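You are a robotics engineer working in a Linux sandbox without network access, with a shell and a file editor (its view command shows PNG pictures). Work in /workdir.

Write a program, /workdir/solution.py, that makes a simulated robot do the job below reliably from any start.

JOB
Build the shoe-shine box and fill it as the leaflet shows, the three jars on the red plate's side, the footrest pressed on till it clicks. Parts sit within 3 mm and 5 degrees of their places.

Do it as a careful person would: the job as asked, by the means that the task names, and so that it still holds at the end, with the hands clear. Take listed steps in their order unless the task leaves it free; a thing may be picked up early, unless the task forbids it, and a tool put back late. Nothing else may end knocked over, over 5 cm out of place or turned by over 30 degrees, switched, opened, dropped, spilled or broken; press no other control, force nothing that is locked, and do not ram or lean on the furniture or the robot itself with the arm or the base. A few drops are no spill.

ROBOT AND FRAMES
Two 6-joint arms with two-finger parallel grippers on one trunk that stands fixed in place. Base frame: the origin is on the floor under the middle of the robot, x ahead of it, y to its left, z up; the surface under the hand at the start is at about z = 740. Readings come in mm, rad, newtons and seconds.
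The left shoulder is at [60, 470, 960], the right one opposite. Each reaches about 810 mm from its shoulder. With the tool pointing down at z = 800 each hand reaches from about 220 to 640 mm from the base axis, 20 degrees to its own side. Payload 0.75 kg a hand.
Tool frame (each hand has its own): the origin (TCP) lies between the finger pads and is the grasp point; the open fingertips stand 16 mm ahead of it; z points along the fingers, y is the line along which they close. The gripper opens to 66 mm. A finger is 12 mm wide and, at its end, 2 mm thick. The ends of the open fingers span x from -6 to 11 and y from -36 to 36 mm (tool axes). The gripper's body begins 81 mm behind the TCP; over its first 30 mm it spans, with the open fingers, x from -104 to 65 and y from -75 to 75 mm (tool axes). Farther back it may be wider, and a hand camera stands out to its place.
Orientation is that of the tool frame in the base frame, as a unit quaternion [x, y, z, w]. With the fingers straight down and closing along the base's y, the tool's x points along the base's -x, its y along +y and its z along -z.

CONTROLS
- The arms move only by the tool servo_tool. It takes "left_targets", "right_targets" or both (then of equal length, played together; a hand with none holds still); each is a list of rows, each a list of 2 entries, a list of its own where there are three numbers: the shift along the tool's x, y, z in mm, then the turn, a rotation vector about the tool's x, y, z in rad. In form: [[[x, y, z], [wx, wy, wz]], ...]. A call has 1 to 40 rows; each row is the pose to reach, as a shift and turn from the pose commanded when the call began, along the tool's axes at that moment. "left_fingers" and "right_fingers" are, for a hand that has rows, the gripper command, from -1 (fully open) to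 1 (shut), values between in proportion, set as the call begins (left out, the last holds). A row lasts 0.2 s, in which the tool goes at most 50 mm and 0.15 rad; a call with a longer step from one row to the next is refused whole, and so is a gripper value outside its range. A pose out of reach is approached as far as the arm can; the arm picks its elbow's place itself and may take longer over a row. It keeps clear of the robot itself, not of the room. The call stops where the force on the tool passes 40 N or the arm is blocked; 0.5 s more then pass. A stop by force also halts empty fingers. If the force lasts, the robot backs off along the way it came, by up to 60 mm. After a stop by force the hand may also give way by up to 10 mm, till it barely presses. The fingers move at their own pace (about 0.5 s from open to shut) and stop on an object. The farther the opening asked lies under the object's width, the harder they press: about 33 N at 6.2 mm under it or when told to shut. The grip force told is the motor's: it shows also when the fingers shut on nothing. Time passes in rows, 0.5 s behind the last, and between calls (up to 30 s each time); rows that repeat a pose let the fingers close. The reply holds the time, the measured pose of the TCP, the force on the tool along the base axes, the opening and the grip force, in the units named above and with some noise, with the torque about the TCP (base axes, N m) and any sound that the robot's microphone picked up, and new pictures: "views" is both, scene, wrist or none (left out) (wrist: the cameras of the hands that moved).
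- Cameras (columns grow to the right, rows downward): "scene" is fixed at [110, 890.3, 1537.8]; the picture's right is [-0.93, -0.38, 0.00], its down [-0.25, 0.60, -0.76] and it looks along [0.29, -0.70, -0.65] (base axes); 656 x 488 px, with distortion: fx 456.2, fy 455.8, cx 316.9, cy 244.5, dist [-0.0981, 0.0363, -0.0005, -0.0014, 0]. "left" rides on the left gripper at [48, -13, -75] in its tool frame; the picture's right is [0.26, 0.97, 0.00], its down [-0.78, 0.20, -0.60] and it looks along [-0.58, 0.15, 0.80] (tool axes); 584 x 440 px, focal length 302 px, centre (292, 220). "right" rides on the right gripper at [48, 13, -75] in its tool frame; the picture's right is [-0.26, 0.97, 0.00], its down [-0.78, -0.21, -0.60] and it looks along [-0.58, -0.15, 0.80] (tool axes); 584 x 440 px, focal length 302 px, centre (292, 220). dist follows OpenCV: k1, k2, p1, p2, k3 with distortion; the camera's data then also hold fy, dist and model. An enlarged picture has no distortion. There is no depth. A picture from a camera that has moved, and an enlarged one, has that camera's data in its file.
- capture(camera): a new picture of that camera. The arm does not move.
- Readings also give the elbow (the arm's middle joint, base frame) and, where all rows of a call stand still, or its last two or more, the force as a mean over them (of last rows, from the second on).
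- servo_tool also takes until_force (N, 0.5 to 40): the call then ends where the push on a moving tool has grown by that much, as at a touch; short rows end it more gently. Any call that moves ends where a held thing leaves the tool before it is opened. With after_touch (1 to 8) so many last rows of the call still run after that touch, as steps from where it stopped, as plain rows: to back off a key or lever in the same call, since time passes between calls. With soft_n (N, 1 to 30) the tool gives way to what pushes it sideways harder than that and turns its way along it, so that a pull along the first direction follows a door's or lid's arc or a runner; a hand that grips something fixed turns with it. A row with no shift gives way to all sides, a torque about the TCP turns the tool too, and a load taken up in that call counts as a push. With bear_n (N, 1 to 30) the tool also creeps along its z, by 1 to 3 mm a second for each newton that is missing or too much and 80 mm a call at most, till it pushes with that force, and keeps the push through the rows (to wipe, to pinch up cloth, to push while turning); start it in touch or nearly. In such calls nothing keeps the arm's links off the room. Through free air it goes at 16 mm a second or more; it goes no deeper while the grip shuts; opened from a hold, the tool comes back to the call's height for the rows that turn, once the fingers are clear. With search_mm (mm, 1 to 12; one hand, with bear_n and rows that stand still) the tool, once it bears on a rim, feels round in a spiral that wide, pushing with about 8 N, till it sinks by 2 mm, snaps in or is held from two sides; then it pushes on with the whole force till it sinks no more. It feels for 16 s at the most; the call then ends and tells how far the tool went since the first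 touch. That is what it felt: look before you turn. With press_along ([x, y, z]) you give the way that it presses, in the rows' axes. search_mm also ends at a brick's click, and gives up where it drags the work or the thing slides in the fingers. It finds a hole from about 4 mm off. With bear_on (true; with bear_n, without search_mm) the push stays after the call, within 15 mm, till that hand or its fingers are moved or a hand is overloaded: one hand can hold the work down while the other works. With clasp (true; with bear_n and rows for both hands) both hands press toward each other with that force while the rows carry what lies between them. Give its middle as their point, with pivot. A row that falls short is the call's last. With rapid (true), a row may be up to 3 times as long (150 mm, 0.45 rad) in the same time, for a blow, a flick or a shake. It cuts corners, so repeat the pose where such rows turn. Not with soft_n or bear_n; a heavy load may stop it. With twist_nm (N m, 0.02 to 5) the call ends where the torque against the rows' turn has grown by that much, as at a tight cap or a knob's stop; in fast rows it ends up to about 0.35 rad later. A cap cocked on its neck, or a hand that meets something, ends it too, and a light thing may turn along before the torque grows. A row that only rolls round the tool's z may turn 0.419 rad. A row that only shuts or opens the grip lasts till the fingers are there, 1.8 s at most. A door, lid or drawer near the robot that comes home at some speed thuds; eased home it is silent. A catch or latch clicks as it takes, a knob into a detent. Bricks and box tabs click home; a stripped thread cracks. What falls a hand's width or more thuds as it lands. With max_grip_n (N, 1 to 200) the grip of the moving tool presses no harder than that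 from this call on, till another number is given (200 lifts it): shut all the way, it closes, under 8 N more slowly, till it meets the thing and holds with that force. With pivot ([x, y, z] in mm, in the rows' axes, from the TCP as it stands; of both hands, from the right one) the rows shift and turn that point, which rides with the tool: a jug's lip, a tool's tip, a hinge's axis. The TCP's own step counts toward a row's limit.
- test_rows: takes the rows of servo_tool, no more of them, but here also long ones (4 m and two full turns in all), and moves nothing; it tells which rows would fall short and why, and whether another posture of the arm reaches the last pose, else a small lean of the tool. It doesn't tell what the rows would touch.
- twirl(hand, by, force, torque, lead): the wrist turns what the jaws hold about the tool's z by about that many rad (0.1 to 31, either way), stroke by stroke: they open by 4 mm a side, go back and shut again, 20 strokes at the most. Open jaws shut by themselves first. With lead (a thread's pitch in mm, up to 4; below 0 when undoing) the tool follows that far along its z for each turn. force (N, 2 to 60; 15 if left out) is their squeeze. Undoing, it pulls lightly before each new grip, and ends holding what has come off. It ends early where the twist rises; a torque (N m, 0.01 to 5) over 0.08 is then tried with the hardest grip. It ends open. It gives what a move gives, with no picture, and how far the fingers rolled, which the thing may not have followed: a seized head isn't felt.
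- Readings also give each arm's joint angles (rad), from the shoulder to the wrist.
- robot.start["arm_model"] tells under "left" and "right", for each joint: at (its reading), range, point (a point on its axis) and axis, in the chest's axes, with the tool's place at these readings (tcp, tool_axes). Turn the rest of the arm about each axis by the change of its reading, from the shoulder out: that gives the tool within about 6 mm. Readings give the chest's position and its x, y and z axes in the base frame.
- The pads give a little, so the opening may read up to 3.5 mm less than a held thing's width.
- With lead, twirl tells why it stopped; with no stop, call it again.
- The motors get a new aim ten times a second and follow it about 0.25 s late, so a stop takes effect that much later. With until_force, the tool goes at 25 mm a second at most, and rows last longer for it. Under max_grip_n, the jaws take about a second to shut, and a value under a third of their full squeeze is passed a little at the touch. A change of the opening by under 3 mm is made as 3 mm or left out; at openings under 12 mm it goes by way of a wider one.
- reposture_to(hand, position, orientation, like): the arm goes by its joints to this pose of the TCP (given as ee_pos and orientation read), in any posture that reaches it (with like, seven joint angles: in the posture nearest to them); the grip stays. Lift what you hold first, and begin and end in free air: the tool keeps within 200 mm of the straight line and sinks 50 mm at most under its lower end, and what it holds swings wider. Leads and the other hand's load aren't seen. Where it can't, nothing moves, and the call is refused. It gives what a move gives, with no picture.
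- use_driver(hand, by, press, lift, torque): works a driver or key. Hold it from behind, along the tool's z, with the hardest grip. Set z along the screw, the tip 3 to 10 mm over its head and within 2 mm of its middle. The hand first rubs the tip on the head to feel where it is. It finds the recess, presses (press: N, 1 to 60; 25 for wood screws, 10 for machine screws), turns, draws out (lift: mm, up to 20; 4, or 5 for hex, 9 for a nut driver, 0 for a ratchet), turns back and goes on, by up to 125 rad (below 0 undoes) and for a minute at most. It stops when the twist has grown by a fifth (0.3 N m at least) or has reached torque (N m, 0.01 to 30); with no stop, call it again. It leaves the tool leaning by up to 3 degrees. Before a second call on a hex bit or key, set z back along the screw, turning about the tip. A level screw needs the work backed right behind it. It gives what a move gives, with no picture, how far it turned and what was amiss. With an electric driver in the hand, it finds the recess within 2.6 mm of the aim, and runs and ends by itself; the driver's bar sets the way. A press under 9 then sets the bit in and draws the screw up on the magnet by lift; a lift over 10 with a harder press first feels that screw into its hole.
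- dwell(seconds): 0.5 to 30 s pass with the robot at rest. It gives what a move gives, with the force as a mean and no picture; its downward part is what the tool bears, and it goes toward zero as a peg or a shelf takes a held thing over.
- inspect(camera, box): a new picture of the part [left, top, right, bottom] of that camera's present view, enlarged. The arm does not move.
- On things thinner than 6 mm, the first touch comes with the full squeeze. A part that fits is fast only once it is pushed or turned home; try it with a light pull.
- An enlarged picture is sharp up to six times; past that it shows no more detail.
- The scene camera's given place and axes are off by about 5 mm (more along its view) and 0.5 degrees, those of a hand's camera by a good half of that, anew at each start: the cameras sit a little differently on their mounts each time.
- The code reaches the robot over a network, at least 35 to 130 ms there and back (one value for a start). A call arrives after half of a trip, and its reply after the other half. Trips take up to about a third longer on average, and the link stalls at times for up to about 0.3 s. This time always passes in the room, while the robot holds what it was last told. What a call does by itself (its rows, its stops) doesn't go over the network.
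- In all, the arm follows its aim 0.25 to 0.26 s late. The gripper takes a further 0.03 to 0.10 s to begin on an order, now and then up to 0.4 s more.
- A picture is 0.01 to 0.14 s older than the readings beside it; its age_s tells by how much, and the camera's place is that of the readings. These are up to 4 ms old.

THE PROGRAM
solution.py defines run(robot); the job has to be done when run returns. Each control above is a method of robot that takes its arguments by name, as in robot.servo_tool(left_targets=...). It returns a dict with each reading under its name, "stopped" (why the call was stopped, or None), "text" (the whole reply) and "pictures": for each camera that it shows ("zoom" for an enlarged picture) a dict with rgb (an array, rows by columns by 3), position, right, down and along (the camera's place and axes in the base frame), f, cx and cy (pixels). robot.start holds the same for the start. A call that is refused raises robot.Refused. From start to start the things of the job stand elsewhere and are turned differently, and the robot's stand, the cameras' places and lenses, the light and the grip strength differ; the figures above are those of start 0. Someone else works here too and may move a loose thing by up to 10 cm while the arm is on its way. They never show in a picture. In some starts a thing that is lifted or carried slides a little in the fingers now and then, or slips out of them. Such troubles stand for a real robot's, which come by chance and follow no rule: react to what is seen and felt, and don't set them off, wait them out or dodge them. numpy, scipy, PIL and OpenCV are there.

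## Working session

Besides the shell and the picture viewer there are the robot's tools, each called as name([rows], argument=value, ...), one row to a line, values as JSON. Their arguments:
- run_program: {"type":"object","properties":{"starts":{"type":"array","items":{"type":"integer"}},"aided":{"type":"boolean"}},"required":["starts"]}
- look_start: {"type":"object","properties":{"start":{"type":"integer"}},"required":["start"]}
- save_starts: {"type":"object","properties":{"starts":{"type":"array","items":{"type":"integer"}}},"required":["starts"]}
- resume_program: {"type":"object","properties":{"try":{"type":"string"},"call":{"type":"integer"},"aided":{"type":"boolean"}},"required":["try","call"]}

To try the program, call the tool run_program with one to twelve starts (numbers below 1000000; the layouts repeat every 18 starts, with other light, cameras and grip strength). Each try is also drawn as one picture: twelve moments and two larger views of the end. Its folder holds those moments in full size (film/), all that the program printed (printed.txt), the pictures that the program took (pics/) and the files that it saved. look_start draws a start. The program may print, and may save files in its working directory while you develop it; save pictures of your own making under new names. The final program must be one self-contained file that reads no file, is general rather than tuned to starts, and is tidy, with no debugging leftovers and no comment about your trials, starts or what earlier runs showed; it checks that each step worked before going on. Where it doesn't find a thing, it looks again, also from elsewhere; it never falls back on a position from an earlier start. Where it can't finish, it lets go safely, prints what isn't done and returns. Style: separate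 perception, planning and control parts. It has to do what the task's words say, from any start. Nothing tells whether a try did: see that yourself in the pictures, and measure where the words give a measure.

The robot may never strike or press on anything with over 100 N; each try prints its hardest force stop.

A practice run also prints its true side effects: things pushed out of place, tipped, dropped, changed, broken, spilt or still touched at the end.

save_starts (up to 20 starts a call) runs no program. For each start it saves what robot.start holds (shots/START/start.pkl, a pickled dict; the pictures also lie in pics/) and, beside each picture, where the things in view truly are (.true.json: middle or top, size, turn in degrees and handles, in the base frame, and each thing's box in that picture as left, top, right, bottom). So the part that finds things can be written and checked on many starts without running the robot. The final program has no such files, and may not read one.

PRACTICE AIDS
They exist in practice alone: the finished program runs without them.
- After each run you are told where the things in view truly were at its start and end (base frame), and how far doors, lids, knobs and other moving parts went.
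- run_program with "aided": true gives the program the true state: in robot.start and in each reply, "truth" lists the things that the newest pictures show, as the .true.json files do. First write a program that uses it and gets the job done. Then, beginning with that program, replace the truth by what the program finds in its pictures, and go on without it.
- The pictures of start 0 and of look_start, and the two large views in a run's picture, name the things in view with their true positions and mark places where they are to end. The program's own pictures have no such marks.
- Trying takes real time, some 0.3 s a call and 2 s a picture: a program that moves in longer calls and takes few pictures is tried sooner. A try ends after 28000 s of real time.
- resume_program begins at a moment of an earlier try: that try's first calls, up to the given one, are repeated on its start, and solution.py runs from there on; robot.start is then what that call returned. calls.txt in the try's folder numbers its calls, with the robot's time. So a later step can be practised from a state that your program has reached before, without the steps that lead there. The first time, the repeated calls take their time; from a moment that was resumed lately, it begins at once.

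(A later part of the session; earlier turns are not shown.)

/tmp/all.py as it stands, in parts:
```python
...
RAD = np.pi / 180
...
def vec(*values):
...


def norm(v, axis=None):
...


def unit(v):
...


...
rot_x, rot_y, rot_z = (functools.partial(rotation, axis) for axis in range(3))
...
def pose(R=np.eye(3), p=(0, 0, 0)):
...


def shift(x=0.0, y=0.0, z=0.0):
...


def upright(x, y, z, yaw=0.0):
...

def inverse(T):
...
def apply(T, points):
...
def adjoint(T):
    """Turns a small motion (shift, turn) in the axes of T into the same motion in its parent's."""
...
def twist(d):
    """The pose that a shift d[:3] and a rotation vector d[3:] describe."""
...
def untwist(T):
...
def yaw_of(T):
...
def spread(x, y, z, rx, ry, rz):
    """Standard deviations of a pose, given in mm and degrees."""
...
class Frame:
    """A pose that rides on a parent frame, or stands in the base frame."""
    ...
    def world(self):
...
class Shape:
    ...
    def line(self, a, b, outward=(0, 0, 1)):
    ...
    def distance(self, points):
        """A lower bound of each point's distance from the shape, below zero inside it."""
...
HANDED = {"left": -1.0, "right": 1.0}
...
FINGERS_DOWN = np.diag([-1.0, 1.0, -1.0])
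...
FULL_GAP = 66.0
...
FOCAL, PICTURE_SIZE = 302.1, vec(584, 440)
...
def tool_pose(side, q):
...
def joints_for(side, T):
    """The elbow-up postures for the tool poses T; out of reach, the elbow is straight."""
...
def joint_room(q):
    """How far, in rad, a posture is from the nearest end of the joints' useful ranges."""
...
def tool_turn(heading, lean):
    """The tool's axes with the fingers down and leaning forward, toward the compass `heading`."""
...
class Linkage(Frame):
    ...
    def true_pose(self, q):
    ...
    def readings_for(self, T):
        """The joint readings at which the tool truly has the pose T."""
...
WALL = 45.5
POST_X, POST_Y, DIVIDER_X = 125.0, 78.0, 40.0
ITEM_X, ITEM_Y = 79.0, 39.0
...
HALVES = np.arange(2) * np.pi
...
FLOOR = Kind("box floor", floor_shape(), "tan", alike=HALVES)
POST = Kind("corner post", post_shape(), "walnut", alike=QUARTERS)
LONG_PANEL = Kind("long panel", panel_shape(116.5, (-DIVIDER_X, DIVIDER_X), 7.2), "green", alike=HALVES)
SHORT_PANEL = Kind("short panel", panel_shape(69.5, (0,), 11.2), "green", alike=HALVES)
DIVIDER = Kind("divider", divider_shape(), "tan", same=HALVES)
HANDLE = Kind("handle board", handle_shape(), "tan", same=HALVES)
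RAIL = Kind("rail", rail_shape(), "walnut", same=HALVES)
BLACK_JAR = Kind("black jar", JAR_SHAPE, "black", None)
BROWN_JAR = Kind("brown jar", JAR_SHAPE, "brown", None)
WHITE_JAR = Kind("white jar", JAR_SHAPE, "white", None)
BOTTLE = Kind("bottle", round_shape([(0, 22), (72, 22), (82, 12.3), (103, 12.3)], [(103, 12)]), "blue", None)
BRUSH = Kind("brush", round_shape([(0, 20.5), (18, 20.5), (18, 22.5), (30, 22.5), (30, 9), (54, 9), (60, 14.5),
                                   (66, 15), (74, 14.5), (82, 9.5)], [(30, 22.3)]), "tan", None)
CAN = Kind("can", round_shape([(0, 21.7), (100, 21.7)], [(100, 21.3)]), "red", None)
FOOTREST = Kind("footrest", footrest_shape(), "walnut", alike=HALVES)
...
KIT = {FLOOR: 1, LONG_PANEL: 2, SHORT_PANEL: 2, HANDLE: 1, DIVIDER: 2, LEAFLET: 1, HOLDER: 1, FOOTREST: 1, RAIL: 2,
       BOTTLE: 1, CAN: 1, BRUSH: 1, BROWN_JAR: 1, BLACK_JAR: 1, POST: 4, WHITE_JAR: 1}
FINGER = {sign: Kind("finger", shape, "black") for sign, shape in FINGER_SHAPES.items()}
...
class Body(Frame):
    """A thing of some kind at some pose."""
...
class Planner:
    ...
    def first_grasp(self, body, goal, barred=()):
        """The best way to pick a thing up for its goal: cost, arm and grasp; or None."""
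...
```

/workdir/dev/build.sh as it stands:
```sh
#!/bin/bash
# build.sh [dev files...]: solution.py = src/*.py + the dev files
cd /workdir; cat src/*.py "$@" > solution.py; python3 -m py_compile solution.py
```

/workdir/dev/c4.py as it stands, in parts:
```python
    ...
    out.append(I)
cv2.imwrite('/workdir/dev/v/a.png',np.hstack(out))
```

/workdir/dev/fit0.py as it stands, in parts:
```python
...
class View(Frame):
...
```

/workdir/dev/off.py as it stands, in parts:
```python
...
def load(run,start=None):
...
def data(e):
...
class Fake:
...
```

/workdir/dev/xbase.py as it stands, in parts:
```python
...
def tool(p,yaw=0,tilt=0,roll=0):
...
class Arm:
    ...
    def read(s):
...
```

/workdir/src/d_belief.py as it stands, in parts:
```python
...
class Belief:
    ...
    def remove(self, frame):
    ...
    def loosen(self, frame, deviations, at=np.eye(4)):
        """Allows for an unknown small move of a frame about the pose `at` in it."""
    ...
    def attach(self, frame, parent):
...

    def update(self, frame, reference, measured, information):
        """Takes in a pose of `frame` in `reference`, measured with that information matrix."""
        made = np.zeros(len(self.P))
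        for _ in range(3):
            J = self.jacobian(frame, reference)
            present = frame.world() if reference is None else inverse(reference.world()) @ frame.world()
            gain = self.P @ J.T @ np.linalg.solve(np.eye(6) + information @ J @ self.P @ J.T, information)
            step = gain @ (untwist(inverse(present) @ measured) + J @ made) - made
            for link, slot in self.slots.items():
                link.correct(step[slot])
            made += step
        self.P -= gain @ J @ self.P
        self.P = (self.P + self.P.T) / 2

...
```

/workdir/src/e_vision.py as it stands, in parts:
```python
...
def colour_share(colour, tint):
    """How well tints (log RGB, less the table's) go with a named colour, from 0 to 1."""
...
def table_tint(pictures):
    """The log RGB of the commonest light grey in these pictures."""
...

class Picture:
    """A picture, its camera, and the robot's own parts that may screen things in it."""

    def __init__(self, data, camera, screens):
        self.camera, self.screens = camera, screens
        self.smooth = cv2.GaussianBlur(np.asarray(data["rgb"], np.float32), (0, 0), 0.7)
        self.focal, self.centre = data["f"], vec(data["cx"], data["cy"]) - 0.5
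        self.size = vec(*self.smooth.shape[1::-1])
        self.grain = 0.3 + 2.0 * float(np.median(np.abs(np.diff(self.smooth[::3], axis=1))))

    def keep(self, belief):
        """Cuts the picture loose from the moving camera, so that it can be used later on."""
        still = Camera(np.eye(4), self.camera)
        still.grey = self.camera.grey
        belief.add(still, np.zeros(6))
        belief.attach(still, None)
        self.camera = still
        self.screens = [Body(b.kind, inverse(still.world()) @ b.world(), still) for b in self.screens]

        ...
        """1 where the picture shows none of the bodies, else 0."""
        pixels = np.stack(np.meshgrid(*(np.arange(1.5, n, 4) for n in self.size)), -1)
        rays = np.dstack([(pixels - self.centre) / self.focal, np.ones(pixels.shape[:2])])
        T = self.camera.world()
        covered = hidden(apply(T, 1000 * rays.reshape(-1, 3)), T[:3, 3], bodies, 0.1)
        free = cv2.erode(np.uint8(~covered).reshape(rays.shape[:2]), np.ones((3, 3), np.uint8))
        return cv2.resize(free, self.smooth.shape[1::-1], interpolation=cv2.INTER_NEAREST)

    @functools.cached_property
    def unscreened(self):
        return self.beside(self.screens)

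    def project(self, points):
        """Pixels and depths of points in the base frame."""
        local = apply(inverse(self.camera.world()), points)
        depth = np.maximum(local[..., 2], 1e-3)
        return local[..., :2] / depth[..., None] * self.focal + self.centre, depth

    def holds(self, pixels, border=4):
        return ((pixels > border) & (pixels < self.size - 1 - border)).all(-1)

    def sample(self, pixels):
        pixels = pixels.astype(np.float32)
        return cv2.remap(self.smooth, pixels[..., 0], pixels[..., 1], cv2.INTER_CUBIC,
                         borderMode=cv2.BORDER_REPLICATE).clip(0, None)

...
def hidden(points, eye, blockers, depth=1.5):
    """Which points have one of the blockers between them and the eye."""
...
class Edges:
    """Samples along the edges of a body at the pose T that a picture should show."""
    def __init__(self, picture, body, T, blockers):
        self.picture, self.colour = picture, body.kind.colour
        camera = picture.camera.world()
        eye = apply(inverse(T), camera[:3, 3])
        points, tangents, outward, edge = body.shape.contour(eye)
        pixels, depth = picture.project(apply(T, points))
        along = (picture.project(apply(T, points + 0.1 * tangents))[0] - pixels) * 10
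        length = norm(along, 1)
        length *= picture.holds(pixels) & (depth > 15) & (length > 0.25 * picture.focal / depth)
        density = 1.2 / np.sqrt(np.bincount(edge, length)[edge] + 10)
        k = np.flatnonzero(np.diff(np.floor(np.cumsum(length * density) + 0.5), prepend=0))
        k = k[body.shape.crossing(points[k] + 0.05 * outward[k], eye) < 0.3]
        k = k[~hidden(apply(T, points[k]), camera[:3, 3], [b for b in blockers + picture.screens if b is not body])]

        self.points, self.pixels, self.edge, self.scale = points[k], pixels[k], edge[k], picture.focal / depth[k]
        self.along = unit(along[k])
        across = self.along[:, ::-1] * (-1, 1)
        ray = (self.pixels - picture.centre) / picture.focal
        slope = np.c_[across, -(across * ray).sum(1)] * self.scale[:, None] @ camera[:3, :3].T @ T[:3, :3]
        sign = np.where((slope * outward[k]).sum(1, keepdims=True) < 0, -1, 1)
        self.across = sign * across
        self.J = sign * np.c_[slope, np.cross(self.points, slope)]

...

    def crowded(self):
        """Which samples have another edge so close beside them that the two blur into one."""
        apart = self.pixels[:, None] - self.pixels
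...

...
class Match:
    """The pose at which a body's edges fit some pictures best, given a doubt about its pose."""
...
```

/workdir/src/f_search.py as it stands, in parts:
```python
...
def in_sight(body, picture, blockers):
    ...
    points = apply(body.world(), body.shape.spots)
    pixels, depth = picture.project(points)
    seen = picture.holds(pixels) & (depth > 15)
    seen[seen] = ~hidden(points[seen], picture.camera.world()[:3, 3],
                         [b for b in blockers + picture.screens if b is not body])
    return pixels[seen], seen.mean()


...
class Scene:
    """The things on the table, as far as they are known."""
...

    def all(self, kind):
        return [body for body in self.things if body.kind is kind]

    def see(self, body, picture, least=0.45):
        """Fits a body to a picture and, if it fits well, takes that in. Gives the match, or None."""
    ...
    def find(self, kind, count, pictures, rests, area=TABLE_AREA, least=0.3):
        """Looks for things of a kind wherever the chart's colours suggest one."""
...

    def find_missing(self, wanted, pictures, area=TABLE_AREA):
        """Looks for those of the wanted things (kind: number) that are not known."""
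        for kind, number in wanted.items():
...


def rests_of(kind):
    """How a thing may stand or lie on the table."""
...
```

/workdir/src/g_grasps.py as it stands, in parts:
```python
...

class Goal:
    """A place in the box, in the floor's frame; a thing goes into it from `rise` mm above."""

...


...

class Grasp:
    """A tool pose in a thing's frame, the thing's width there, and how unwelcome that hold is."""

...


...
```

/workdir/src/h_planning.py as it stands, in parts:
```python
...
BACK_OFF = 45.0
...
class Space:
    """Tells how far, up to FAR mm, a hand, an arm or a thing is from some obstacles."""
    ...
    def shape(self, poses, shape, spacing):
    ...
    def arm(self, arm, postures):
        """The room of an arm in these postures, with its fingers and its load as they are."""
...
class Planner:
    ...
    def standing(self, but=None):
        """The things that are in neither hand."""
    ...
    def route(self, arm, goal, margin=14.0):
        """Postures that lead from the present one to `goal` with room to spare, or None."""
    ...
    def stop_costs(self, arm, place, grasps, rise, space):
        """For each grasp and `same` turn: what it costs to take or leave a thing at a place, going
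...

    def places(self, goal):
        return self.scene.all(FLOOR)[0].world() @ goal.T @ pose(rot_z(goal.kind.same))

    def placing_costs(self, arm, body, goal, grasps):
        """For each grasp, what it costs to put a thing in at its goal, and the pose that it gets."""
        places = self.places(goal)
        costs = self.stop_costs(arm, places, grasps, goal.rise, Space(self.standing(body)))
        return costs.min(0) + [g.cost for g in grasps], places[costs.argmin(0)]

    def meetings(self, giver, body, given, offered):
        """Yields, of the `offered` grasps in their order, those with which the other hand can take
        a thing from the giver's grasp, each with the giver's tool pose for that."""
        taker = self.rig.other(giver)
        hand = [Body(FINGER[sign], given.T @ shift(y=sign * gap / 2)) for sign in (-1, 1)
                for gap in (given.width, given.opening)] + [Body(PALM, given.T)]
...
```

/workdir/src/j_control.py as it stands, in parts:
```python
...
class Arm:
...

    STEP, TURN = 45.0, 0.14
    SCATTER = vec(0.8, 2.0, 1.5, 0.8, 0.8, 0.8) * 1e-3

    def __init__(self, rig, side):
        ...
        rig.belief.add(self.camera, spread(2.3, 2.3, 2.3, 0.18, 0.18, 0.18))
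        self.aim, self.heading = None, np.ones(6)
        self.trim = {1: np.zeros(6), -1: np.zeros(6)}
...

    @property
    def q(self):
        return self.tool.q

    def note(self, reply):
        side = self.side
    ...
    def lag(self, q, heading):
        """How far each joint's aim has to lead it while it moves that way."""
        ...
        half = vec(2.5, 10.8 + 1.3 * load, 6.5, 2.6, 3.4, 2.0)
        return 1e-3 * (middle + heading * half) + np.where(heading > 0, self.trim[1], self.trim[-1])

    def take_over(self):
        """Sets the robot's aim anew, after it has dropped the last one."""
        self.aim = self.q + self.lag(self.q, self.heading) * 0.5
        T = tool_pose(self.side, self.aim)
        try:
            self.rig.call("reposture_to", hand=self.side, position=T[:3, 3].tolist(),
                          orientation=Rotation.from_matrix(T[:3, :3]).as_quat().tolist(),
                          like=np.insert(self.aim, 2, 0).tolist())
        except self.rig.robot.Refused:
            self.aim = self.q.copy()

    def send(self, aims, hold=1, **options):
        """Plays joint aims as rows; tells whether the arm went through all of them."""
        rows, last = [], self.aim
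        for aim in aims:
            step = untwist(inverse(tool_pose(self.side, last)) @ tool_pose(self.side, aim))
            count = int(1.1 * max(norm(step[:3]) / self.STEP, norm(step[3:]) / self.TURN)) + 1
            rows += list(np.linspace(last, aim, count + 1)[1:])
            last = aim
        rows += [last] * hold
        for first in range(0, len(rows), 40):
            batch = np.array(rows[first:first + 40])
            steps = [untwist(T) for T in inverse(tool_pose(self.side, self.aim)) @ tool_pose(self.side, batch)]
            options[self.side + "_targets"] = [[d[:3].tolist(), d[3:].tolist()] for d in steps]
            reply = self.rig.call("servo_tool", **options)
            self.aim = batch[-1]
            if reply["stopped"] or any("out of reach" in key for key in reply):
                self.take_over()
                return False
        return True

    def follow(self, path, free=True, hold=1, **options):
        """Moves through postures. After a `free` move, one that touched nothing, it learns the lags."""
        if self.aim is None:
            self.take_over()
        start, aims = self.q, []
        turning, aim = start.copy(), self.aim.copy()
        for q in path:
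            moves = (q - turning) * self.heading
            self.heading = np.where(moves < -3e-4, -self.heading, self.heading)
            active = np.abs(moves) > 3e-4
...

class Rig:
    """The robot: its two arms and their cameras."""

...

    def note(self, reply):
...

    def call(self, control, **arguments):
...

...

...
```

```bash
cd /workdir
python3 - <<'E'
p='src/e_vision.py'; s=open(p).read()
i=s.index("class Picture:"); j=s.index("    def keep(self")
s=s[:i]+'''class View:
    """A camera with its lens, and the robot's own parts that may screen things from it."""

    def __init__(self, camera, screens, focal=FOCAL, centre=PICTURE_SIZE / 2, size=PICTURE_SIZE):
        self.camera, self.screens = camera, screens
        self.focal, self.centre, self.size = focal, centre - 0.5, size

    def project(self, points):
        """Pixels and depths of points in the base frame."""
        local = apply(inverse(self.camera.world()), points)
        depth = np.maximum(local[..., 2], 1e-3)
        return local[..., :2] / depth[..., None] * self.focal + self.centre, depth

    def holds(self, pixels, border=4):
        return ((pixels > border) & (pixels < self.size - 1 - border)).all(-1)

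    def shows(self, points, blockers, but=None):
        """Which of the points are in sight."""
        pixels, depth = self.project(points)
        seen = self.holds(pixels) & (depth > 15)
        seen[seen] = ~hidden(points[seen], self.camera.world()[:3, 3],
                             [b for b in blockers + self.screens if b is not but])
        return seen


class Picture(View):
    def __init__(self, data, camera, screens):
        self.smooth = cv2.GaussianBlur(np.asarray(data["rgb"], np.float32), (0, 0), 0.7)
        self.grain = 0.3 + 2.0 * float(np.median(np.abs(np.diff(self.smooth[::3], axis=1))))
        super().__init__(camera, screens, data["f"], vec(data["cx"], data["cy"]), vec(*self.smooth.shape[1::-1]))

'''+s[j:]
i=s.index("    def project(self",s.index("def unscreened")); j=s.index("    def sample(self")
s=s[:i]+s[j:]
s=s.replace("k = k[~hidden(apply(T, points[k]), camera[:3, 3], [b for b in blockers + picture.screens if b is not body])]","k = k[picture.shows(apply(T, points[k]), blockers, body)]")
s=s.replace('''    def crowded(self):''','''    def promise(self):
        """The information about the body's pose that these edges would give."""
        weight = 1 / (np.bincount(self.edge)[self.edge] * (0.2 ** 2 + (0.1 * self.scale) ** 2) + 0.5 ** 2)
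        return self.J.T @ (self.J * weight[:, None])

    def crowded(self):''')
open(p,'w').write(s)

p='src/f_search.py'; s=open(p).read()
s=s.replace('''    pixels, depth = picture.project(points)
    seen = picture.holds(pixels) & (depth > 15)
    seen[seen] = ~hidden(points[seen], picture.camera.world()[:3, 3],
                         [b for b in blockers + picture.screens if b is not body])
    return pixels[seen], seen.mean()''','''    seen = picture.shows(points, blockers, body)
    return picture.project(points[seen])[0], seen.mean()''')
open(p,'w').write(s)

p='src/h_planning.py'; s=open(p).read()
s=s.replace('''    def places(self, goal):
        return self.scene.all(FLOOR)[0].world() @ goal.T @ pose(rot_z(goal.kind.same))

    def placing_costs(self, arm, body, goal, grasps):
        """For each grasp, what it costs to put a thing in at its goal, and the pose that it gets."""
        places = self.places(goal)
        costs = self.stop_costs(arm, places, grasps, goal.rise, Space(self.standing(body)))
        return costs.min(0) + [g.cost for g in grasps], places[costs.argmin(0)]
''','''    def placing_costs(self, arm, body, goal, grasps):
        """For each grasp, what it costs to put a thing in at its goal, and how it is turned there.

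        A round thing may be set down a little tilted, as it rights itself.
        """
        tilts = vec(0, -7, 7) * RAD if goal.kind.round else vec(0)
        turns = (shift(z=23 * np.abs(tilts)) @ pose(rot_z(goal.kind.same))[:, None] @ pose(rot_x(tilts))).reshape(-1, 4, 4)
        places = self.scene.floor.world() @ goal.T @ turns
        costs = self.stop_costs(arm, places, grasps, goal.rise, Space(self.standing(body))) + 0.4 * turns[:, 2, 3:]
        return costs.min(0) + [g.cost for g in grasps], turns[costs.argmin(0)]
''')
s+='''
    def viewpoints(self, arm, subjects, focus, aside=()):
        """Postures from which an arm's camera would tell most about some bodies near the points
        `focus`, the best first. What the other camera sees of them now is taken as known."""
        other = self.rig.other(arm)
        turns = tool_turn(np.arange(24)[:, None] * np.pi / 12, vec(-25, -10, 5, 20, 35, 50) * RAD).reshape(-1, 3, 3)
        rays = unit(vec((0, -0.3, 1), (-0.4, -0.45, 1), (0.4, -0.45, 1), (0, 0.05, 1)))
        targets = apply(arm.camera.T, (vec(130, 175, 240, 330)[:, None, None] * rays).reshape(-1, 3))
        poses = (pose(turns, focus.mean(0))[:, None] @ pose(p=-targets)).reshape(-1, 4, 4)
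        postures = arm.tool.readings_for(poses)
        postures = self.rng.permutation(postures[joint_room(postures) > 0.08])[:500]
        space = Space([b for b in self.scene.things if b is not arm.held] + other.bodies + list(aside))
        postures = postures[space.arm(arm, postures) > 20][:150]

        things = [b for b in self.scene.things if b is not arm.held]
        views = []
        for T in arm.tool.true_pose(postures):
            own = [Body(b.kind, T @ b.T) for b in (*arm.fingers.values(), arm.held) if b is not None]
            views.append(View(Frame(T @ arm.camera.T), own + other.bodies))
        sight = [v.shows(focus, [b for b in things if b not in subjects]).mean()
                 / np.sqrt(v.project(focus.mean(0))[1]) for v in views]
        present = View(other.camera, other.bodies[:2])
        known = [Edges(present, b, b.world(), things).promise() + np.diag(spread(2, 2, 2, 2, 2, 2) ** -2.0) for b in subjects]

        def doubt(k):
            total = 0.0
            for body, information in zip(subjects, known):
                covariance = np.linalg.inv(information + Edges(views[k], body, body.world(), things).promise())
                local = apply(inverse(body.world()), focus)
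                for point in local[body.shape.distance(local) < 15]:
                    J = adjoint(pose(p=-point))[:3]
                    total += np.trace(J @ covariance @ J.T)
            return total * (1 + 0.05 * norm(postures[k] - arm.q))

        return [postures[k] for k in sorted(np.argsort(sight)[::-1][:30], key=doubt)]
'''
open(p,'w').write(s)
p='src/f_search.py'; s=open(p).read()
s=s.replace('''    def all(self, kind):''','''    @property
    def floor(self):
        return next(iter(self.all(FLOOR)), None)

    def all(self, kind):''')
open(p,'w').write(s)

p='src/j_control.py'; s=open(p).read()
i=s.index("    def take_over(self)"); j=s.index("class Rig:")
s=s[:i]+'''    def take_over(self):
        """Sets the robot's aim anew, after it has dropped the last one."""
        self.aim = self.q + self.lag(self.q, 0 * self.heading)
        T = tool_pose(self.side, self.aim)
        self.command = pose(T[:3, :3], T[:3, 3].round(1))
        try:
            self.rig.call("reposture_to", hand=self.side, position=self.command[:3, 3].tolist(),
                          orientation=Rotation.from_matrix(T[:3, :3]).as_quat().tolist(),
                          like=np.insert(self.aim, 2, 0).tolist())
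        except self.rig.robot.Refused:
            self.aim = self.q.copy()
            self.command = tool_pose(self.side, self.q)

    def send(self, aims, hold=1, **options):
        """Plays joint aims as rows; tells whether the arm went through all of them."""
        rows, last = [], self.aim
        for aim in aims:
            step = untwist(inverse(tool_pose(self.side, last)) @ tool_pose(self.side, aim))
            count = int(1.1 * max(norm(step[:3]) / self.STEP, norm(step[3:]) / self.TURN)) + 1
            rows += list(np.linspace(last, aim, count + 1)[1:])
            last = aim
        rows += [last] * hold
        for first in range(0, len(rows), 40):
            batch = np.array(rows[first:first + 40])
            steps = np.array([untwist(T) for T in inverse(self.command) @ tool_pose(self.side, batch)])
            steps = np.c_[steps[:, :3].round(1), steps[:, 3:].round(4)]
            options[self.side + "_targets"] = steps.reshape(-1, 2, 3).tolist()
            self.reply = self.rig.call("servo_tool", **options)
            self.aim, self.command = batch[-1], self.command @ twist(steps[-1])
            if self.reply["stopped"] or any("out of reach" in key for key in self.reply):
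                self.take_over()
                return False
        return True

    def follow(self, path, free=True, hold=1, **options):
        """Moves through postures. After a `free` move, one that touched nothing, it learns the lags."""
        if self.aim is None:
            self.take_over()
        start, aims = self.q, []
        turning, aim = start.copy(), self.aim.copy()
        for q in path:
            moves = (q - turning) * self.heading
            reverses = moves < -3e-4
            self.heading = np.where(reverses, -self.heading, self.heading)
            if reverses.any():
                aims.append(np.where(reverses, turning + 0.7 * self.lag(turning, self.heading)
                                     + 0.3 * self.lag(turning, 0 * self.heading), aim))
            active = np.abs(moves) > 3e-4
            turning = np.where(active, q, turning)
            aim = np.where(active, q + self.lag(q, self.heading), aim)
            aims.append(aim)
        if not self.send(aims, hold, **options):
            return False
        if free:
            miss = (self.aim - self.q - self.lag(self.q, self.heading)).clip(-0.008, 0.008)
            gain = np.where(np.abs(self.q - start) > 1.5e-3, 0.3, 0.0)
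            for way, trim in self.trim.items():
                trim += miss * gain * np.where(self.heading == way, 1.0, 0.2)
        return True

    def glide(self, *poses, step=8.0, **options):
        """Moves the tool in straight lines through some poses."""
        path, last = [], self.tool.T
        for T in poses:
            way = untwist(inverse(last) @ T)
            count = int(max(norm(way[:3]), 100 * norm(way[3:])) / step) + 1
            path += [last @ twist(way * share) for share in np.arange(1, count + 1) / count]
            last = T
        return self.follow(self.tool.readings_for(np.array(path)), **options)

    def grip(self, gap):
        """Sets the opening; at 0 the fingers shut with their full force."""
        if self.aim is None:
            self.take_over()
        return self.send([self.aim], hold=2, **{self.side + "_fingers": round(1 - 2 * gap / FULL_GAP, 3)})


'''+s[j:]
s=s.replace("        self.aim, self.heading = None, np.ones(6)","        self.aim, self.command, self.reply, self.heading = None, None, None, np.ones(6)")
s=s.replace("    SCATTER = vec(0.8, 2.0, 1.5, 0.8, 0.8, 0.8) * 1e-3\n","")
s=s.replace("return 1e-3 * (middle + heading * half) + np.where(heading > 0, self.trim[1], self.trim[-1])","return 1e-3 * (middle + heading * half) + ((1 + heading) * self.trim[1] + (1 - heading) * self.trim[-1]) / 2")
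open(p,'w').write(s)
E
cat > src/k_moves.py <<'E'


# ======================================================================================
# Control: going, looking, taking and handing over
# ======================================================================================

SURVEY = {
    "left": ((400, 100, 1020, -25, -10), (400, 130, 950, -40, 15), (300, 100, 1020, -25, -10), (400, 100, 960, 0, -25),
             (500, 220, 1020, -75, -10), (350, 340, 1020, -25, -25), (400, 520, 1020, -25, -25),
             (400, 520, 960, 0, -25), (550, 400, 960, 75, -25), (400, 340, 1020, 0, -25), (330, 200, 980, 5, 30)),
    "right": ((350, -80, 1020, 0, -10), (400, -60, 950, 40, 15), (300, -80, 1020, 25, -10), (500, -130, 980, 75, 5),
              (350, -260, 1020, 25, -10), (300, -260, 1020, -10, -10), (450, -320, 1020, 0, -25),
              (550, -320, 1020, 75, -10), (600, -440, 960, 75, -10), (600, -500, 960, 40, -10),
              (350, -440, 960, 25, -25)),
}


class Setback(Exception):
    """A step did not work; it may work when it is tried again."""


class Mover:
    """Moves the arms about the scene and keeps the scene up to date with their cameras."""

    def __init__(self, robot):
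        self.rig = Rig(robot)
        self.belief, self.arms = self.rig.belief, self.rig.arms
        self.scene = Scene(self.belief)
        self.planner = Planner(self.rig, self.scene)

    def try_go(self, arm, posture):
        for margin in (14.0, 7.0):
            path = self.planner.route(arm, posture, margin)
            if path is not None:
                return arm.follow(path)
        return False

    def go(self, arm, T):
        """Takes the tool to a pose, moving the other arm out of the way if need be."""
        other, posture = self.rig.other(arm), arm.tool.readings_for(T)
        ways = np.linspace(arm.q, posture, 12)
        if other.held is None and Space(other.bodies, ()).arm(arm, ways).min() < 20:
            self.park(other)
        if not (self.try_go(arm, posture) or self.try_go(arm, posture)):
            raise Setback(f"the {arm.side} arm finds no way")

    def park(self, arm):
        posture = joints_for(arm.side, pose(FINGERS_DOWN, (330, -HANDED[arm.side] * 450, 1030)))
        if norm(arm.q - posture) > 0.1:
            self.try_go(arm, posture)

    def look(self, arm, bodies, focus=None):
        """Takes a picture, enlarged round the points `focus` if given, and fits the bodies to it."""
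        box = None
        if focus is not None:
            view = View(arm.camera, [])
            pixels, depth = view.project(focus)
            pixels = pixels[view.holds(pixels) & (depth > 15)]
            if len(pixels):
                half = PICTURE_SIZE / 2 * np.clip(((np.ptp(pixels, axis=0) + 50 * FOCAL / depth.mean()) / PICTURE_SIZE).max(), 0.25, 1)
                middle = np.clip((pixels.min(0) + pixels.max(0)) / 2, half, PICTURE_SIZE - half)
                box = np.r_[middle - half, middle + half].round().astype(int).tolist() if half[0] < 220 else None
        picture = self.rig.picture(arm, box)
        return picture, [self.scene.see(body, picture) for body in bodies]

    def watch(self, arm, subjects, focus, aside=()):
        """Brings an arm's camera to where it sees some bodies well; tells whether it got there."""
        if arm.held is None and arm.gap < FULL_GAP - 3:
            arm.grip(FULL_GAP)
        return any(self.try_go(arm, q) for q in self.planner.viewpoints(arm, subjects, focus, aside)[:3])

    def survey_pictures(self, arm):
        """Pictures of the arm's side of the table; the floor in them tells the arm's errors."""
        self.park(self.rig.other(arm))
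        pictures = []
        for x, y, z, heading, lean in SURVEY[arm.side]:
            if not self.try_go(arm, joints_for(arm.side, pose(tool_turn(heading * RAD, lean * RAD), (x, y, z)))):
                continue
            picture = self.rig.picture(arm)
            if not pictures:
                arm.camera.grey = table_tint([picture])
                for finger in arm.fingers.values():
                    self.scene.see(finger, picture)
            if self.scene.floor is None:
                self.scene.find(FLOOR, 1, [picture], rests_of(FLOOR), least=0.45)
            else:
                self.scene.see(self.scene.floor, picture, 0.5)
            picture.keep(self.belief)
            pictures.append(picture)
        arm.camera.grey = table_tint(pictures)
        for picture in pictures:
            picture.relight(arm.camera.grey)
        return pictures

    def survey(self):
        pictures = [picture for arm in self.arms for picture in self.survey_pictures(arm)]
        self.scene.find_missing(KIT, pictures)
        floor = self.scene.floor
        if floor is not None:
            self.scene.turn_floor_to_plate(pictures)
        for picture in pictures:
            self.belief.remove(picture.camera)
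        return pictures

    def grasp_pose(self, body, grasp):
        return body.world() @ grasp.T

    def pick(self, arm, body, grasp):
        """Takes a thing, which may be in the other hand, and lifts it clear."""
        arm.grip(grasp.opening)
        self.go(arm, self.grasp_pose(body, grasp) @ shift(z=-BACK_OFF))
        if self.look(arm, [body])[1][0] is None:
            raise Setback(f"the {body.kind.name} is not where it was")
        arm.glide(self.grasp_pose(body, grasp) @ shift(z=-BACK_OFF / 2))
        arm.glide(self.grasp_pose(body, grasp), step=5)
        self.look(arm, [body])
        for _ in range(3):
            miss = untwist(inverse(arm.tool.T) @ self.grasp_pose(body, grasp))
            if norm(miss[:3]) < 1.5:
                break
            arm.glide(self.grasp_pose(body, grasp))
        arm.grip(0)
        if abs(arm.gap - grasp.width + 1.5) > 5:
            raise Setback(f"the fingers missed the {body.kind.name}")
        self.belief.attach(body, arm.tool)
        self.belief.loosen(body, spread(0.7, 1.5, 0.7, 1.5, 1.5, 2.5), grasp.T)
        arm.held = body
E
python3 - <<'E'
p='/workdir/src/e_vision.py'; s=open(p).read()
s=s.replace('''    @functools.cached_property
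    def exposure(self):
        """How much lighter the table is here than in the camera's other pictures."""
        tints = np.log(self.smooth[::4, ::4].reshape(-1, 3) + 8) - self.camera.grey
        table = tints[(norm(np.diff(tints), 1) < 0.06) & (np.abs(tints[:, 1]) < 0.45), 1]
        return np.float32(np.median(table) if len(table) > 0.1 * len(tints) else 0)

    def tint(self, rgb):
        return np.log(rgb + 8) - self.camera.grey - self.exposure
''','''    def relight(self, grey):
        """Takes the table's usual tint in this camera, and allows for this picture's exposure."""
        tints = np.log(self.smooth[::4, ::4].reshape(-1, 3) + 8) - grey
        table = tints[(norm(np.diff(tints), 1) < 0.06) & (np.abs(tints[:, 1]) < 0.45), 1]
        self.grey = grey + np.float32(np.median(table) if len(table) > 0.1 * len(tints) else 0)

    def tint(self, rgb):
        return np.log(rgb + 8) - self.grey
''')
s=s.replace("vec(*self.smooth.shape[1::-1]))\n","vec(*self.smooth.shape[1::-1]))\n        self.relight(camera.grey)\n").replace("        still.grey = self.camera.grey\n","")
open(p,'w').write(s)
p='/workdir/src/k_moves.py'; s=open(p).read()
s=s.replace("                arm.camera.grey = table_tint([picture])\n","                arm.camera.grey = table_tint([picture])\n                picture.relight(arm.camera.grey)\n")
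open(p,'w').write(s)
p='/workdir/src/f_search.py'; s=open(p).read()
s=s.replace('''    def find_missing(self''','''    def turn_floor_to_plate(self, pictures):
        """Turns the floor's frame so that the red plate is on its -y side."""
        floor = self.floor
        plate = np.array([(x, -98, z) for x in np.linspace(-35, 35, 15) for z in (-5, -8, -11)])
        redness = []
        for turn in HALVES:
            T, shares = floor.world() @ pose(rot_z(turn)), []
            points = apply(T, plate)
            for p in pictures:
                seen = p.shows(points, self.things, floor)
                if seen.any() and unit(apply(inverse(T), p.camera.world()[:3, 3]) + (0, 98, 0))[1] < -0.12:
                    shares += list(colour_share("red", p.tint(p.sample(p.project(points[None, seen])[0])))[0])
            redness.append((sum(shares) + 2) / (len(shares) + 10))
        self.redness = redness
        if redness[1] > redness[0]:
            self.belief.turn(floor, pose(rot_z(np.pi)))

    def find_missing(self''')
open(p,'w').write(s)
p='/workdir/src/d_belief.py'; s=open(p).read()
s=s.replace('''    def update(self, frame''','''    def turn(self, frame, change):
        """Gives a frame other axes, without moving what is known of its errors."""
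        slot = self.slots[frame]
        self.P[slot] = adjoint(inverse(change)) @ self.P[slot]
        self.P[:, slot] = self.P[:, slot] @ adjoint(inverse(change)).T
        frame.T = frame.T @ change

    def update(self, frame''')
open(p,'w').write(s)
E
cat > dev/rec.py <<'E'


# ---- dev only: records calls and pictures, checkpoints
import json, time, pickle, os, sys, traceback
np.set_printoptions(suppress=True, linewidth=200, precision=2)
REC = None
class Recorder:
    def __init__(s, robot, first=0):
        global REC; REC = s
        s.r = robot; s.n = first; s.f = open('log.jsonl', 'w'); s.start = robot.start; s.Refused = robot.Refused; s.t = robot.start.get('t', 0)
        s.rec('start', {}, robot.start)
    def rec(s, name, kw, r):
        d = {k: v for k, v in r.items() if k not in ('pictures', 'arm_model')}; s.t = r.get('t', s.t)
        if name != 'start':
          for c, p in r.get('pictures', {}).items():
            cv2.imwrite(f'p{s.n:04d}_{c}.png', p['rgb'][:, :, ::-1], [cv2.IMWRITE_PNG_COMPRESSION, 1])
        d['pics'] = {c: {k: v for k, v in p.items() if k != 'rgb'} for c, p in r.get('pictures', {}).items()}
        s.f.write(json.dumps(dict(n=s.n, call=name, kw=kw, r=d), default=lambda o: o.tolist()) + '\n'); s.f.flush()
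        if r.get('stopped') or any('out of reach' in k or 'sound' in k or 'heard' in k for k in r):
            say('  !', name, r.get('stopped'), {k: str(v)[:90] for k, v in r.items() if 'out of reach' in k or 'sound' in k or 'heard' in k})
    def __getattr__(s, name):
        if name.startswith('__'): raise AttributeError(name)
        def f(**kw):
            try: r = getattr(s.r, name)(**kw)
            except s.Refused as e: say('  ! refused', name, str(e)[:200]); raise
            s.n += 1; s.rec(name, kw, r); return r
        return f
def say(*a):
    with open('say.txt', 'a') as f: print('[%d]' % REC.n, *a, file=f)
def _named():
    d = {id(v): k for k, v in globals().items() if isinstance(v, (type, Kind, Shape))}
    for k, v in list(globals().items()):
        if isinstance(v, Kind): d[id(v.shape)] = k + '.shape'
    for g in (-1, 1): d[id(FINGER[g])] = 'FINGER[%d]' % g; d[id(FINGER[g].shape)] = 'FINGER[%d].shape' % g
    d[id(REC)] = 'REC'
    return d
def dump(obj, name):
    d = _named()
    class P(pickle.Pickler):
        def persistent_id(s, o): return d.get(id(o))
    with open(name, 'wb') as f: P(f).dump(obj)
def undump(name):
    class U(pickle.Unpickler):
        def persistent_load(s, k): return eval(k, globals())
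    return U(open(name, 'rb')).load()
def checkpoint(obj, what=''):
    dump(obj, 'ck%04d.pkl' % REC.n); say('CHECKPOINT', what, 't=%.0f' % REC.t)
_see = Scene.see
def _logged_see(self, body, picture, least=0.45):
    T0 = body.world().copy(); sd = np.sqrt(np.diag(self.belief.doubt(body, picture.camera))); got = []
    _M = Match.__init__
    def spy(m, *a, **k): _M(m, *a, **k); got.append(m)
    Match.__init__ = spy
    try: m = _see(self, body, picture, least)
    finally: Match.__init__ = _M
    g = got[-1]; d = untwist(inverse(T0) @ g.T)
    if g.count:
        with open('see.txt', 'a') as f: print('[%d]' % REC.n, body.kind.name, 'OK' if m else 'NO', 'sup %.2f n %d strain %.1f' % (g.support, g.count, g.strain), d[:3].round(1), (d[3:] / RAD).round(1), 'sd', sd[:3].round(1), (sd[3:] / RAD).round(1), file=f)
        with open('edges.pkl', 'ab') as f: pickle.dump((REC.n, body.kind.name, m is not None, np.vstack([np.c_[e.pixels, e.along] for e in g.edges]).astype(np.float32), g.fits.astype(np.float32)), f)
    return m
Scene.see = _logged_see
E
cat > dev/x3.py <<'E'
def run(robot):
    try:
        M=Mover(Recorder(robot)); pics=M.survey(); S=M.scene
        say('red',S.redness,[(b.kind.name,b.world()[:3,3].round().tolist(),round(yaw_of(b.world())/RAD)) for b in S.things])
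        checkpoint(M,'surveyed'); dump((M,pics),'survey.pkl')
        print({k.name:n-len(S.all(k)) for k,n in KIT.items() if n!=len(S.all(k))},np.round(S.redness,2))
    except Exception: traceback.print_exc()
E
dev/build.sh dev/rec.py dev/x3.py && python3 - <<'E'
exec(open('/workdir/dev/off.py').read())
st=pickle.load(open('shots/0/start.pkl','rb')); M=Mover(Fake(st))
for a in M.arms:
    M.rig.other(a).tool.note(joints_for(M.rig.other(a).side,pose(FINGERS_DOWN,(330,HANDED[a.side]*450,1030))),M.belief)
    for x,y,z,h,l in SURVEY[a.side]:
        q=joints_for(a.side,pose(tool_turn(h*RAD,l*RAD),(x,y,z))); t=time.time(); r=M.planner.route(a,q); print(round(joint_room(q),2),None if r is None else len(r),'%.2f'%(time.time()-t),end='; '); a.tool.note(q,M.belief)
E
```

```text
0.11 2 0.07; 0.71 2 0.04; 0.37 2 0.01; 0.12 2 0.02; 0.16 1 0.00; 0.25 1 0.01; 0.28 1 0.01; 0.4 1 0.00; 0.52 1 0.00; 0.21 1 0.01; 0.71 1 0.01; 0.31 None 0.21; 0.66 2 0.01; 0.33 2 0.01; 0.23 2 0.01; 0.47 1 0.01; 0.56 1 0.01; 0.09 1 0.01; 0.15 1 0.00; 0.2 1 0.00; -0.02 1 0.00; 0.48 1 0.00; 
```

```bash
cd /workdir && sed -i 's/(600, -500, 960, 40, -10)/(570, -500, 960, 40, -5)/' src/k_moves.py && dev/build.sh dev/rec.py dev/x3.py
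```

```text
(no output)
```

run_program(starts=[114,117])

```text
start 114: the program ran to its end; ended at 72 s after 48 calls; force stops 0; side effects: none; picture: runs/015_start114/film.png
truly, at the start (base frame, mm): box floor middle [435.0, 77.0, 750.0], turned -92.0 degrees; long green panel middle [473.0, 464.0, 769.0], turned 0.0 degrees; short green panel middle [473.0, 384.0, 769.0], turned 0.0 degrees; slotted divider middle [473.0, 304.0, 769.0], turned 0.0 degrees; brown rail middle [281.0, 218.0, 746.0], turned 0.0 degrees; long green panel middle [473.0, 424.0, 769.0], turned 0.0 degrees; short green panel middle [473.0, 344.0, 769.0], turned 0.0 degrees; slotted divider middle [473.0, 264.0, 769.0], turned 0.0 degrees; brown rail middle [277.0, -38.0, 746.0], turned -2.0 degrees; handle board middle [473.0, 504.0, 813.0], turned 0.0 degrees; corner post middle [661.0, -184.0, 775.0], turned -59.0 degrees; corner post middle [498.0, -420.0, 775.0], turned 52.0 degrees; corner post middle [600.0, -315.0, 775.0], turned 68.0 degrees; corner post middle [444.0, -417.0, 775.0], turned -58.0 degrees; black cream jar middle [571.0, -179.0, 771.0], turned 80.0 degrees; brown cream jar middle [479.0, -177.0, 771.0], turned 42.0 degrees
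truly, at the end (base frame, mm): box floor middle [435.0, 77.0, 750.0], turned -92.0 degrees; long green panel middle [473.0, 464.0, 769.0], turned 0.0 degrees; short green panel middle [473.0, 384.0, 769.0], turned 0.0 degrees; slotted divider middle [473.0, 304.0, 769.0], turned 0.0 degrees; brown rail middle [281.0, 218.0, 746.0], turned 0.0 degrees; long green panel middle [473.0, 424.0, 769.0], turned 0.0 degrees; short green panel middle [473.0, 344.0, 769.0], turned 0.0 degrees; slotted divider middle [473.0, 264.0, 769.0], turned 0.0 degrees; brown rail middle [277.0, -38.0, 746.0], turned -2.0 degrees; handle board middle [473.0, 504.0, 813.0], turned 0.0 degrees; corner post middle [661.0, -184.0, 775.0], turned -59.0 degrees; corner post middle [498.0, -420.0, 775.0], turned 52.0 degrees; corner post middle [600.0, -315.0, 775.0], turned 68.0 degrees; corner post middle [444.0, -417.0, 775.0], turned -58.0 degrees; black cream jar middle [571.0, -179.0, 771.0], turned 80.0 degrees; brown cream jar middle [479.0, -177.0, 771.0], turned 42.0 degrees
{} [0.2  0.04]

start 117: the program ran to its end; ended at 74 s after 48 calls; force stops 0; side effects: none; picture: runs/015_start117/film.png
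truly, at the start (base frame, mm): box floor middle [457.0, 85.0, 750.0], turned -95.0 degrees; long green panel middle [444.0, 502.0, 769.0], turned 11.0 degrees; short green panel middle [460.0, 424.0, 769.0], turned 11.0 degrees; slotted divider middle [476.0, 345.0, 769.0], turned 11.0 degrees; brown rail middle [305.0, 263.0, 746.0], turned -2.0 degrees; long green panel middle [452.0, 463.0, 769.0], turned 11.0 degrees; short green panel middle [468.0, 384.0, 769.0], turned 11.0 degrees; slotted divider middle [484.0, 306.0, 769.0], turned 11.0 degrees; brown rail middle [301.0, 0.0, 746.0], turned -7.0 degrees; handle board middle [436.0, 541.0, 813.0], turned 11.0 degrees; corner post middle [660.0, -282.0, 775.0], turned 124.0 degrees; corner post middle [549.0, -221.0, 775.0], turned -11.0 degrees; corner post middle [574.0, -329.0, 775.0], turned -15.0 degrees; corner post middle [473.0, -339.0, 775.0], turned 177.0 degrees; black cream jar middle [365.0, -396.0, 771.0], turned 106.0 degrees; brown cream jar middle [470.0, -166.0, 771.0], turned 155.0 degrees
truly, at the end (base frame, mm): box floor middle [457.0, 85.0, 750.0], turned -95.0 degrees; long green panel middle [444.0, 502.0, 769.0], turned 11.0 degrees; short green panel middle [460.0, 424.0, 769.0], turned 11.0 degrees; slotted divider middle [476.0, 345.0, 769.0], turned 11.0 degrees; brown rail middle [305.0, 263.0, 746.0], turned -2.0 degrees; long green panel middle [452.0, 463.0, 769.0], turned 11.0 degrees; short green panel middle [468.0, 384.0, 769.0], turned 11.0 degrees; slotted divider middle [484.0, 306.0, 769.0], turned 11.0 degrees; brown rail middle [301.0, 0.0, 746.0], turned -7.0 degrees; handle board middle [436.0, 541.0, 813.0], turned 11.0 degrees; corner post middle [660.0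, -282.0, 775.0], turned 124.0 degrees; corner post middle [549.0, -221.0, 775.0], turned -11.0 degrees; corner post middle [574.0, -329.0, 775.0], turned -15.0 degrees; corner post middle [473.0, -339.0, 775.0], turned 177.0 degrees; black cream jar middle [365.0, -396.0, 771.0], turned 106.0 degrees; brown cream jar middle [470.0, -166.0, 771.0], turned 155.0 degrees
{} [0.2  0.13]
```

```bash
cd /workdir && python3 - <<'E'
p='src/g_grasps.py'; s=open(p).read()
i=s.index("class Goal:"); j=s.index("class Grasp:")
s=s[:i]+'''FITS = {POST: (7.0, 12.0), LONG_PANEL: (114.0, 46.0), SHORT_PANEL: (67.0, 46.0), DIVIDER: (74.5, WALL),
        HANDLE: (121.5, WALL), RAIL: (POST_Y, 12.0), FOOTREST: (28.0, 11.0)}


class Goal:
    """A place in the box, in the floor's frame.

    A part meets its mates `span` mm either way along its x, and goes into them by `rise` mm.
    """

    def __init__(self, kind, x, y, z, yaw=0):
        self.kind, self.T, self.body = kind, upright(x, y, z, yaw * RAD), None
        span, self.rise = FITS.get(kind, (20.0, WALL))
        self.mouths = vec((-span, 0, self.rise + kind.shape.low[2]), (span, 0, self.rise + kind.shape.low[2]))


def leaflet_steps():
    """The leaflet's steps in their order; within a step the order is free."""
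    corners = ((-1, -1), (1, -1), (1, 1), (-1, 1))
    return [
        [Goal(POST, sx * POST_X, sy * POST_Y, 0, 90 * k) for k, (sx, sy) in enumerate(corners)],
        [Goal(LONG_PANEL, 0, s * POST_Y, 0, 90 + 90 * s) for s in (-1, 1)],
        [Goal(SHORT_PANEL, s * POST_X, 0, 0, 90 * s) for s in (-1, 1)],
        [Goal(DIVIDER, s * DIVIDER_X, 0, 0, 90) for s in (-1, 1)],
        [Goal(HANDLE, 0, 0, 0)],
        [Goal(RAIL, s * POST_X, 0, 46, 90) for s in (-1, 1)],
        [Goal(kind, s * ITEM_X, -ITEM_Y, 0) for s, kind in ((0, BROWN_JAR), (-1, BLACK_JAR), (1, WHITE_JAR))],
        [Goal(kind, s * ITEM_X, ITEM_Y, 0) for s, kind in ((0, BRUSH), (-1, BOTTLE), (1, CAN))],
        [Goal(FOOTREST, 0, 0, 124)],
    ]


'''+s[j:]
open(p,'w').write(s)
E
cat > dev/show.py <<'E'
# show.py RUN START scale cols n...   (pictures with the fitted edges) -> dev/v/a.png
import sys,glob,pickle,cv2,numpy as np
run,start,k,cols=int(sys.argv[1]),sys.argv[2],float(sys.argv[3]),int(sys.argv[4]); d=glob.glob(f'/workdir/runs/{run:03d}_*t{start}*')[0]; E=[]
try:
    f=open(d+'/edges.pkl','rb')
    while 1: E.append(pickle.load(f))
except (EOFError,FileNotFoundError): pass
ims=[]
for a in sys.argv[5:]:
    n=int(a.rstrip('r')); f=glob.glob(f'{d}/p{n:04d}_*.png')[0]; im=cv2.imread(f); s=k*584/im.shape[1]
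    im=(255*(cv2.resize(im,None,fx=s,fy=s,interpolation=cv2.INTER_AREA if s<1 else cv2.INTER_CUBIC)/255.)**.65).astype(np.uint8)
    for m,name,ok,e,fit in E:
        if m==n and not a.endswith('r'):
            for (u,v,tx,ty),w in zip(e,fit):
                p,q=[tuple((((np.array([u,v])+g*1.2/s*np.array([tx,ty])+.5)*s-.5)*16).round().astype(int)) for g in(-1,1)]
                cv2.line(im,p,q,((0,255,255) if ok else (255,255,0)) if w>.3 else (255,0,255),1,cv2.LINE_8,4)
    cv2.putText(im,f.split('/')[-1][1:-4],(3,14),0,.5,(255,255,255)); ims.append(im)
h=max(i.shape[0] for i in ims); w=max(i.shape[1] for i in ims); W=np.zeros((h*((len(ims)+cols-1)//cols),w*cols,3),np.uint8)
for j,i in enumerate(ims): W[h*(j//cols):h*(j//cols)+i.shape[0],w*(j%cols):w*(j%cols)+i.shape[1]]=i
cv2.imwrite('/workdir/dev/v/a.png',W)
E
cat > dev/x4.py <<'E'
def resume(robot,ck):
    Recorder(robot,int(ck[-8:-4])); M=undump('/workdir/runs/'+ck); return M
def run(robot):
  try:
    M=resume(robot,'015_start114/ck0048.pkl'); S,P,B=M.scene,M.planner,M.belief; goal=leaflet_steps()[0][1]
    t=time.time(); opts=[(P.first_grasp(b,goal),b) for b in S.all(POST)]; say([(o and (round(o[0],1),o[1].side)) for o,b in opts],time.time()-t)
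    (c,arm,g),b=min([o for o in opts if o[0]],key=lambda o:o[0][0]); other=M.rig.other(arm)
    M.pick(arm,b,g); say('gap',arm.gap,g.T)
    arm.glide(shift(z=40)@arm.tool.T); M.look(arm,[b]); say('in hand',untwist(b.T@g.T))
    seat=lambda: S.floor.world()@goal.T
    M.go(arm,shift(z=goal.rise+25)@seat()@inverse(b.T)); M.look(arm,[S.floor,b])
    arm.glide(shift(z=goal.rise+5)@seat()@inverse(b.T))
    focus=apply(seat(),np.r_[goal.mouths,goal.mouths+(0,0,40)])
    t=time.time(); say('watch',M.watch(other,[b,S.floor],focus),time.time()-t)
    err=lambda: (untwist(inverse(seat())@b.world()@shift(z=-12))/spread(1,1,1,1,1,1)).round(2)
    for k in range(2):
        M.look(arm,[S.floor,b]); say('own',err()); M.look(other,[S.floor,b]); say('other',err());  M.look(other,[S.floor,b],focus); say('zoom',err())
        arm.glide(shift(z=goal.rise+2)@seat()@inverse(b.T)); say('moved',err())
    checkpoint((M,arm,b,goal),'hover')
    trim=np.zeros(3)
    for k in range(14):
        T=pose(p=trim)@seat()@inverse(b.T)
        arm.glide(shift(z=goal.rise+3)@T,step=4); e0=err()
        arm.glide(shift(z=goal.rise-4)@T,step=2,free=False); e=err(); say('peck',e0[:3],e,arm.force)
        d=b.world()@(0,0,-12,1)-seat()[:,3]; trim[:2]-=.4*d[:2]
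        if k%4==0: M.look(other,[S.floor,b],focus); say('  seen',err())
  except Exception: traceback.print_exc()
E
dev/build.sh dev/rec.py dev/x4.py; tail -3 runs/015_start114/calls.txt | cut -c1-150; ls runs/015_start114/*.pkl
```

```text
46 70.1 s capture
47 72.3 s servo_tool
48 72.4 s capture
runs/015_start114/ck0048.pkl
runs/015_start114/edges.pkl
runs/015_start114/survey.pkl
```

resume_program(try="015_start114", call=48)

```text
start 114: the program ran to its end; ended at 72 s after 0 calls; force stops 0; side effects: none; picture: runs/016_start114/film.png
truly, at the start (base frame, mm): box floor middle [435.0, 77.0, 750.0], turned -92.0 degrees; long green panel middle [473.0, 464.0, 769.0], turned 0.0 degrees; short green panel middle [473.0, 384.0, 769.0], turned 0.0 degrees; slotted divider middle [473.0, 304.0, 769.0], turned 0.0 degrees; brown rail middle [281.0, 218.0, 746.0], turned 0.0 degrees; long green panel middle [473.0, 424.0, 769.0], turned 0.0 degrees; short green panel middle [473.0, 344.0, 769.0], turned 0.0 degrees; slotted divider middle [473.0, 264.0, 769.0], turned 0.0 degrees; brown rail middle [277.0, -38.0, 746.0], turned -2.0 degrees; handle board middle [473.0, 504.0, 813.0], turned 0.0 degrees; corner post middle [661.0, -184.0, 775.0], turned -59.0 degrees; corner post middle [498.0, -420.0, 775.0], turned 52.0 degrees; corner post middle [600.0, -315.0, 775.0], turned 68.0 degrees; corner post middle [444.0, -417.0, 775.0], turned -58.0 degrees; black cream jar middle [571.0, -179.0, 771.0], turned 80.0 degrees; brown cream jar middle [479.0, -177.0, 771.0], turned 42.0 degrees
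truly, at the end (base frame, mm): box floor middle [435.0, 77.0, 750.0], turned -92.0 degrees; long green panel middle [473.0, 464.0, 769.0], turned 0.0 degrees; short green panel middle [473.0, 384.0, 769.0], turned 0.0 degrees; slotted divider middle [473.0, 304.0, 769.0], turned 0.0 degrees; brown rail middle [281.0, 218.0, 746.0], turned 0.0 degrees; long green panel middle [473.0, 424.0, 769.0], turned 0.0 degrees; short green panel middle [473.0, 344.0, 769.0], turned 0.0 degrees; slotted divider middle [473.0, 264.0, 769.0], turned 0.0 degrees; brown rail middle [277.0, -38.0, 746.0], turned -2.0 degrees; handle board middle [473.0, 504.0, 813.0], turned 0.0 degrees; corner post middle [661.0, -184.0, 775.0], turned -59.0 degrees; corner post middle [498.0, -420.0, 775.0], turned 52.0 degrees; corner post middle [600.0, -315.0, 775.0], turned 68.0 degrees; corner post middle [444.0, -417.0, 775.0], turned -58.0 degrees; black cream jar middle [571.0, -179.0, 771.0], turned 80.0 degrees; brown cream jar middle [479.0, -177.0, 771.0], turned 42.0 degrees
Traceback (most recent call last):
  File "solution.py", line 1871, in run
    (c,arm,g),b=min([o for o in opts if o[0]],key=lambda o:o[0][0]); other=M.rig.other(arm)
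                ~~~^^^^^^^^^^^^^^^^^^^^^^^^^^^^^^^^^^^^^^^^^^^^^^^^
ValueError: min() iterable argument is empty
```

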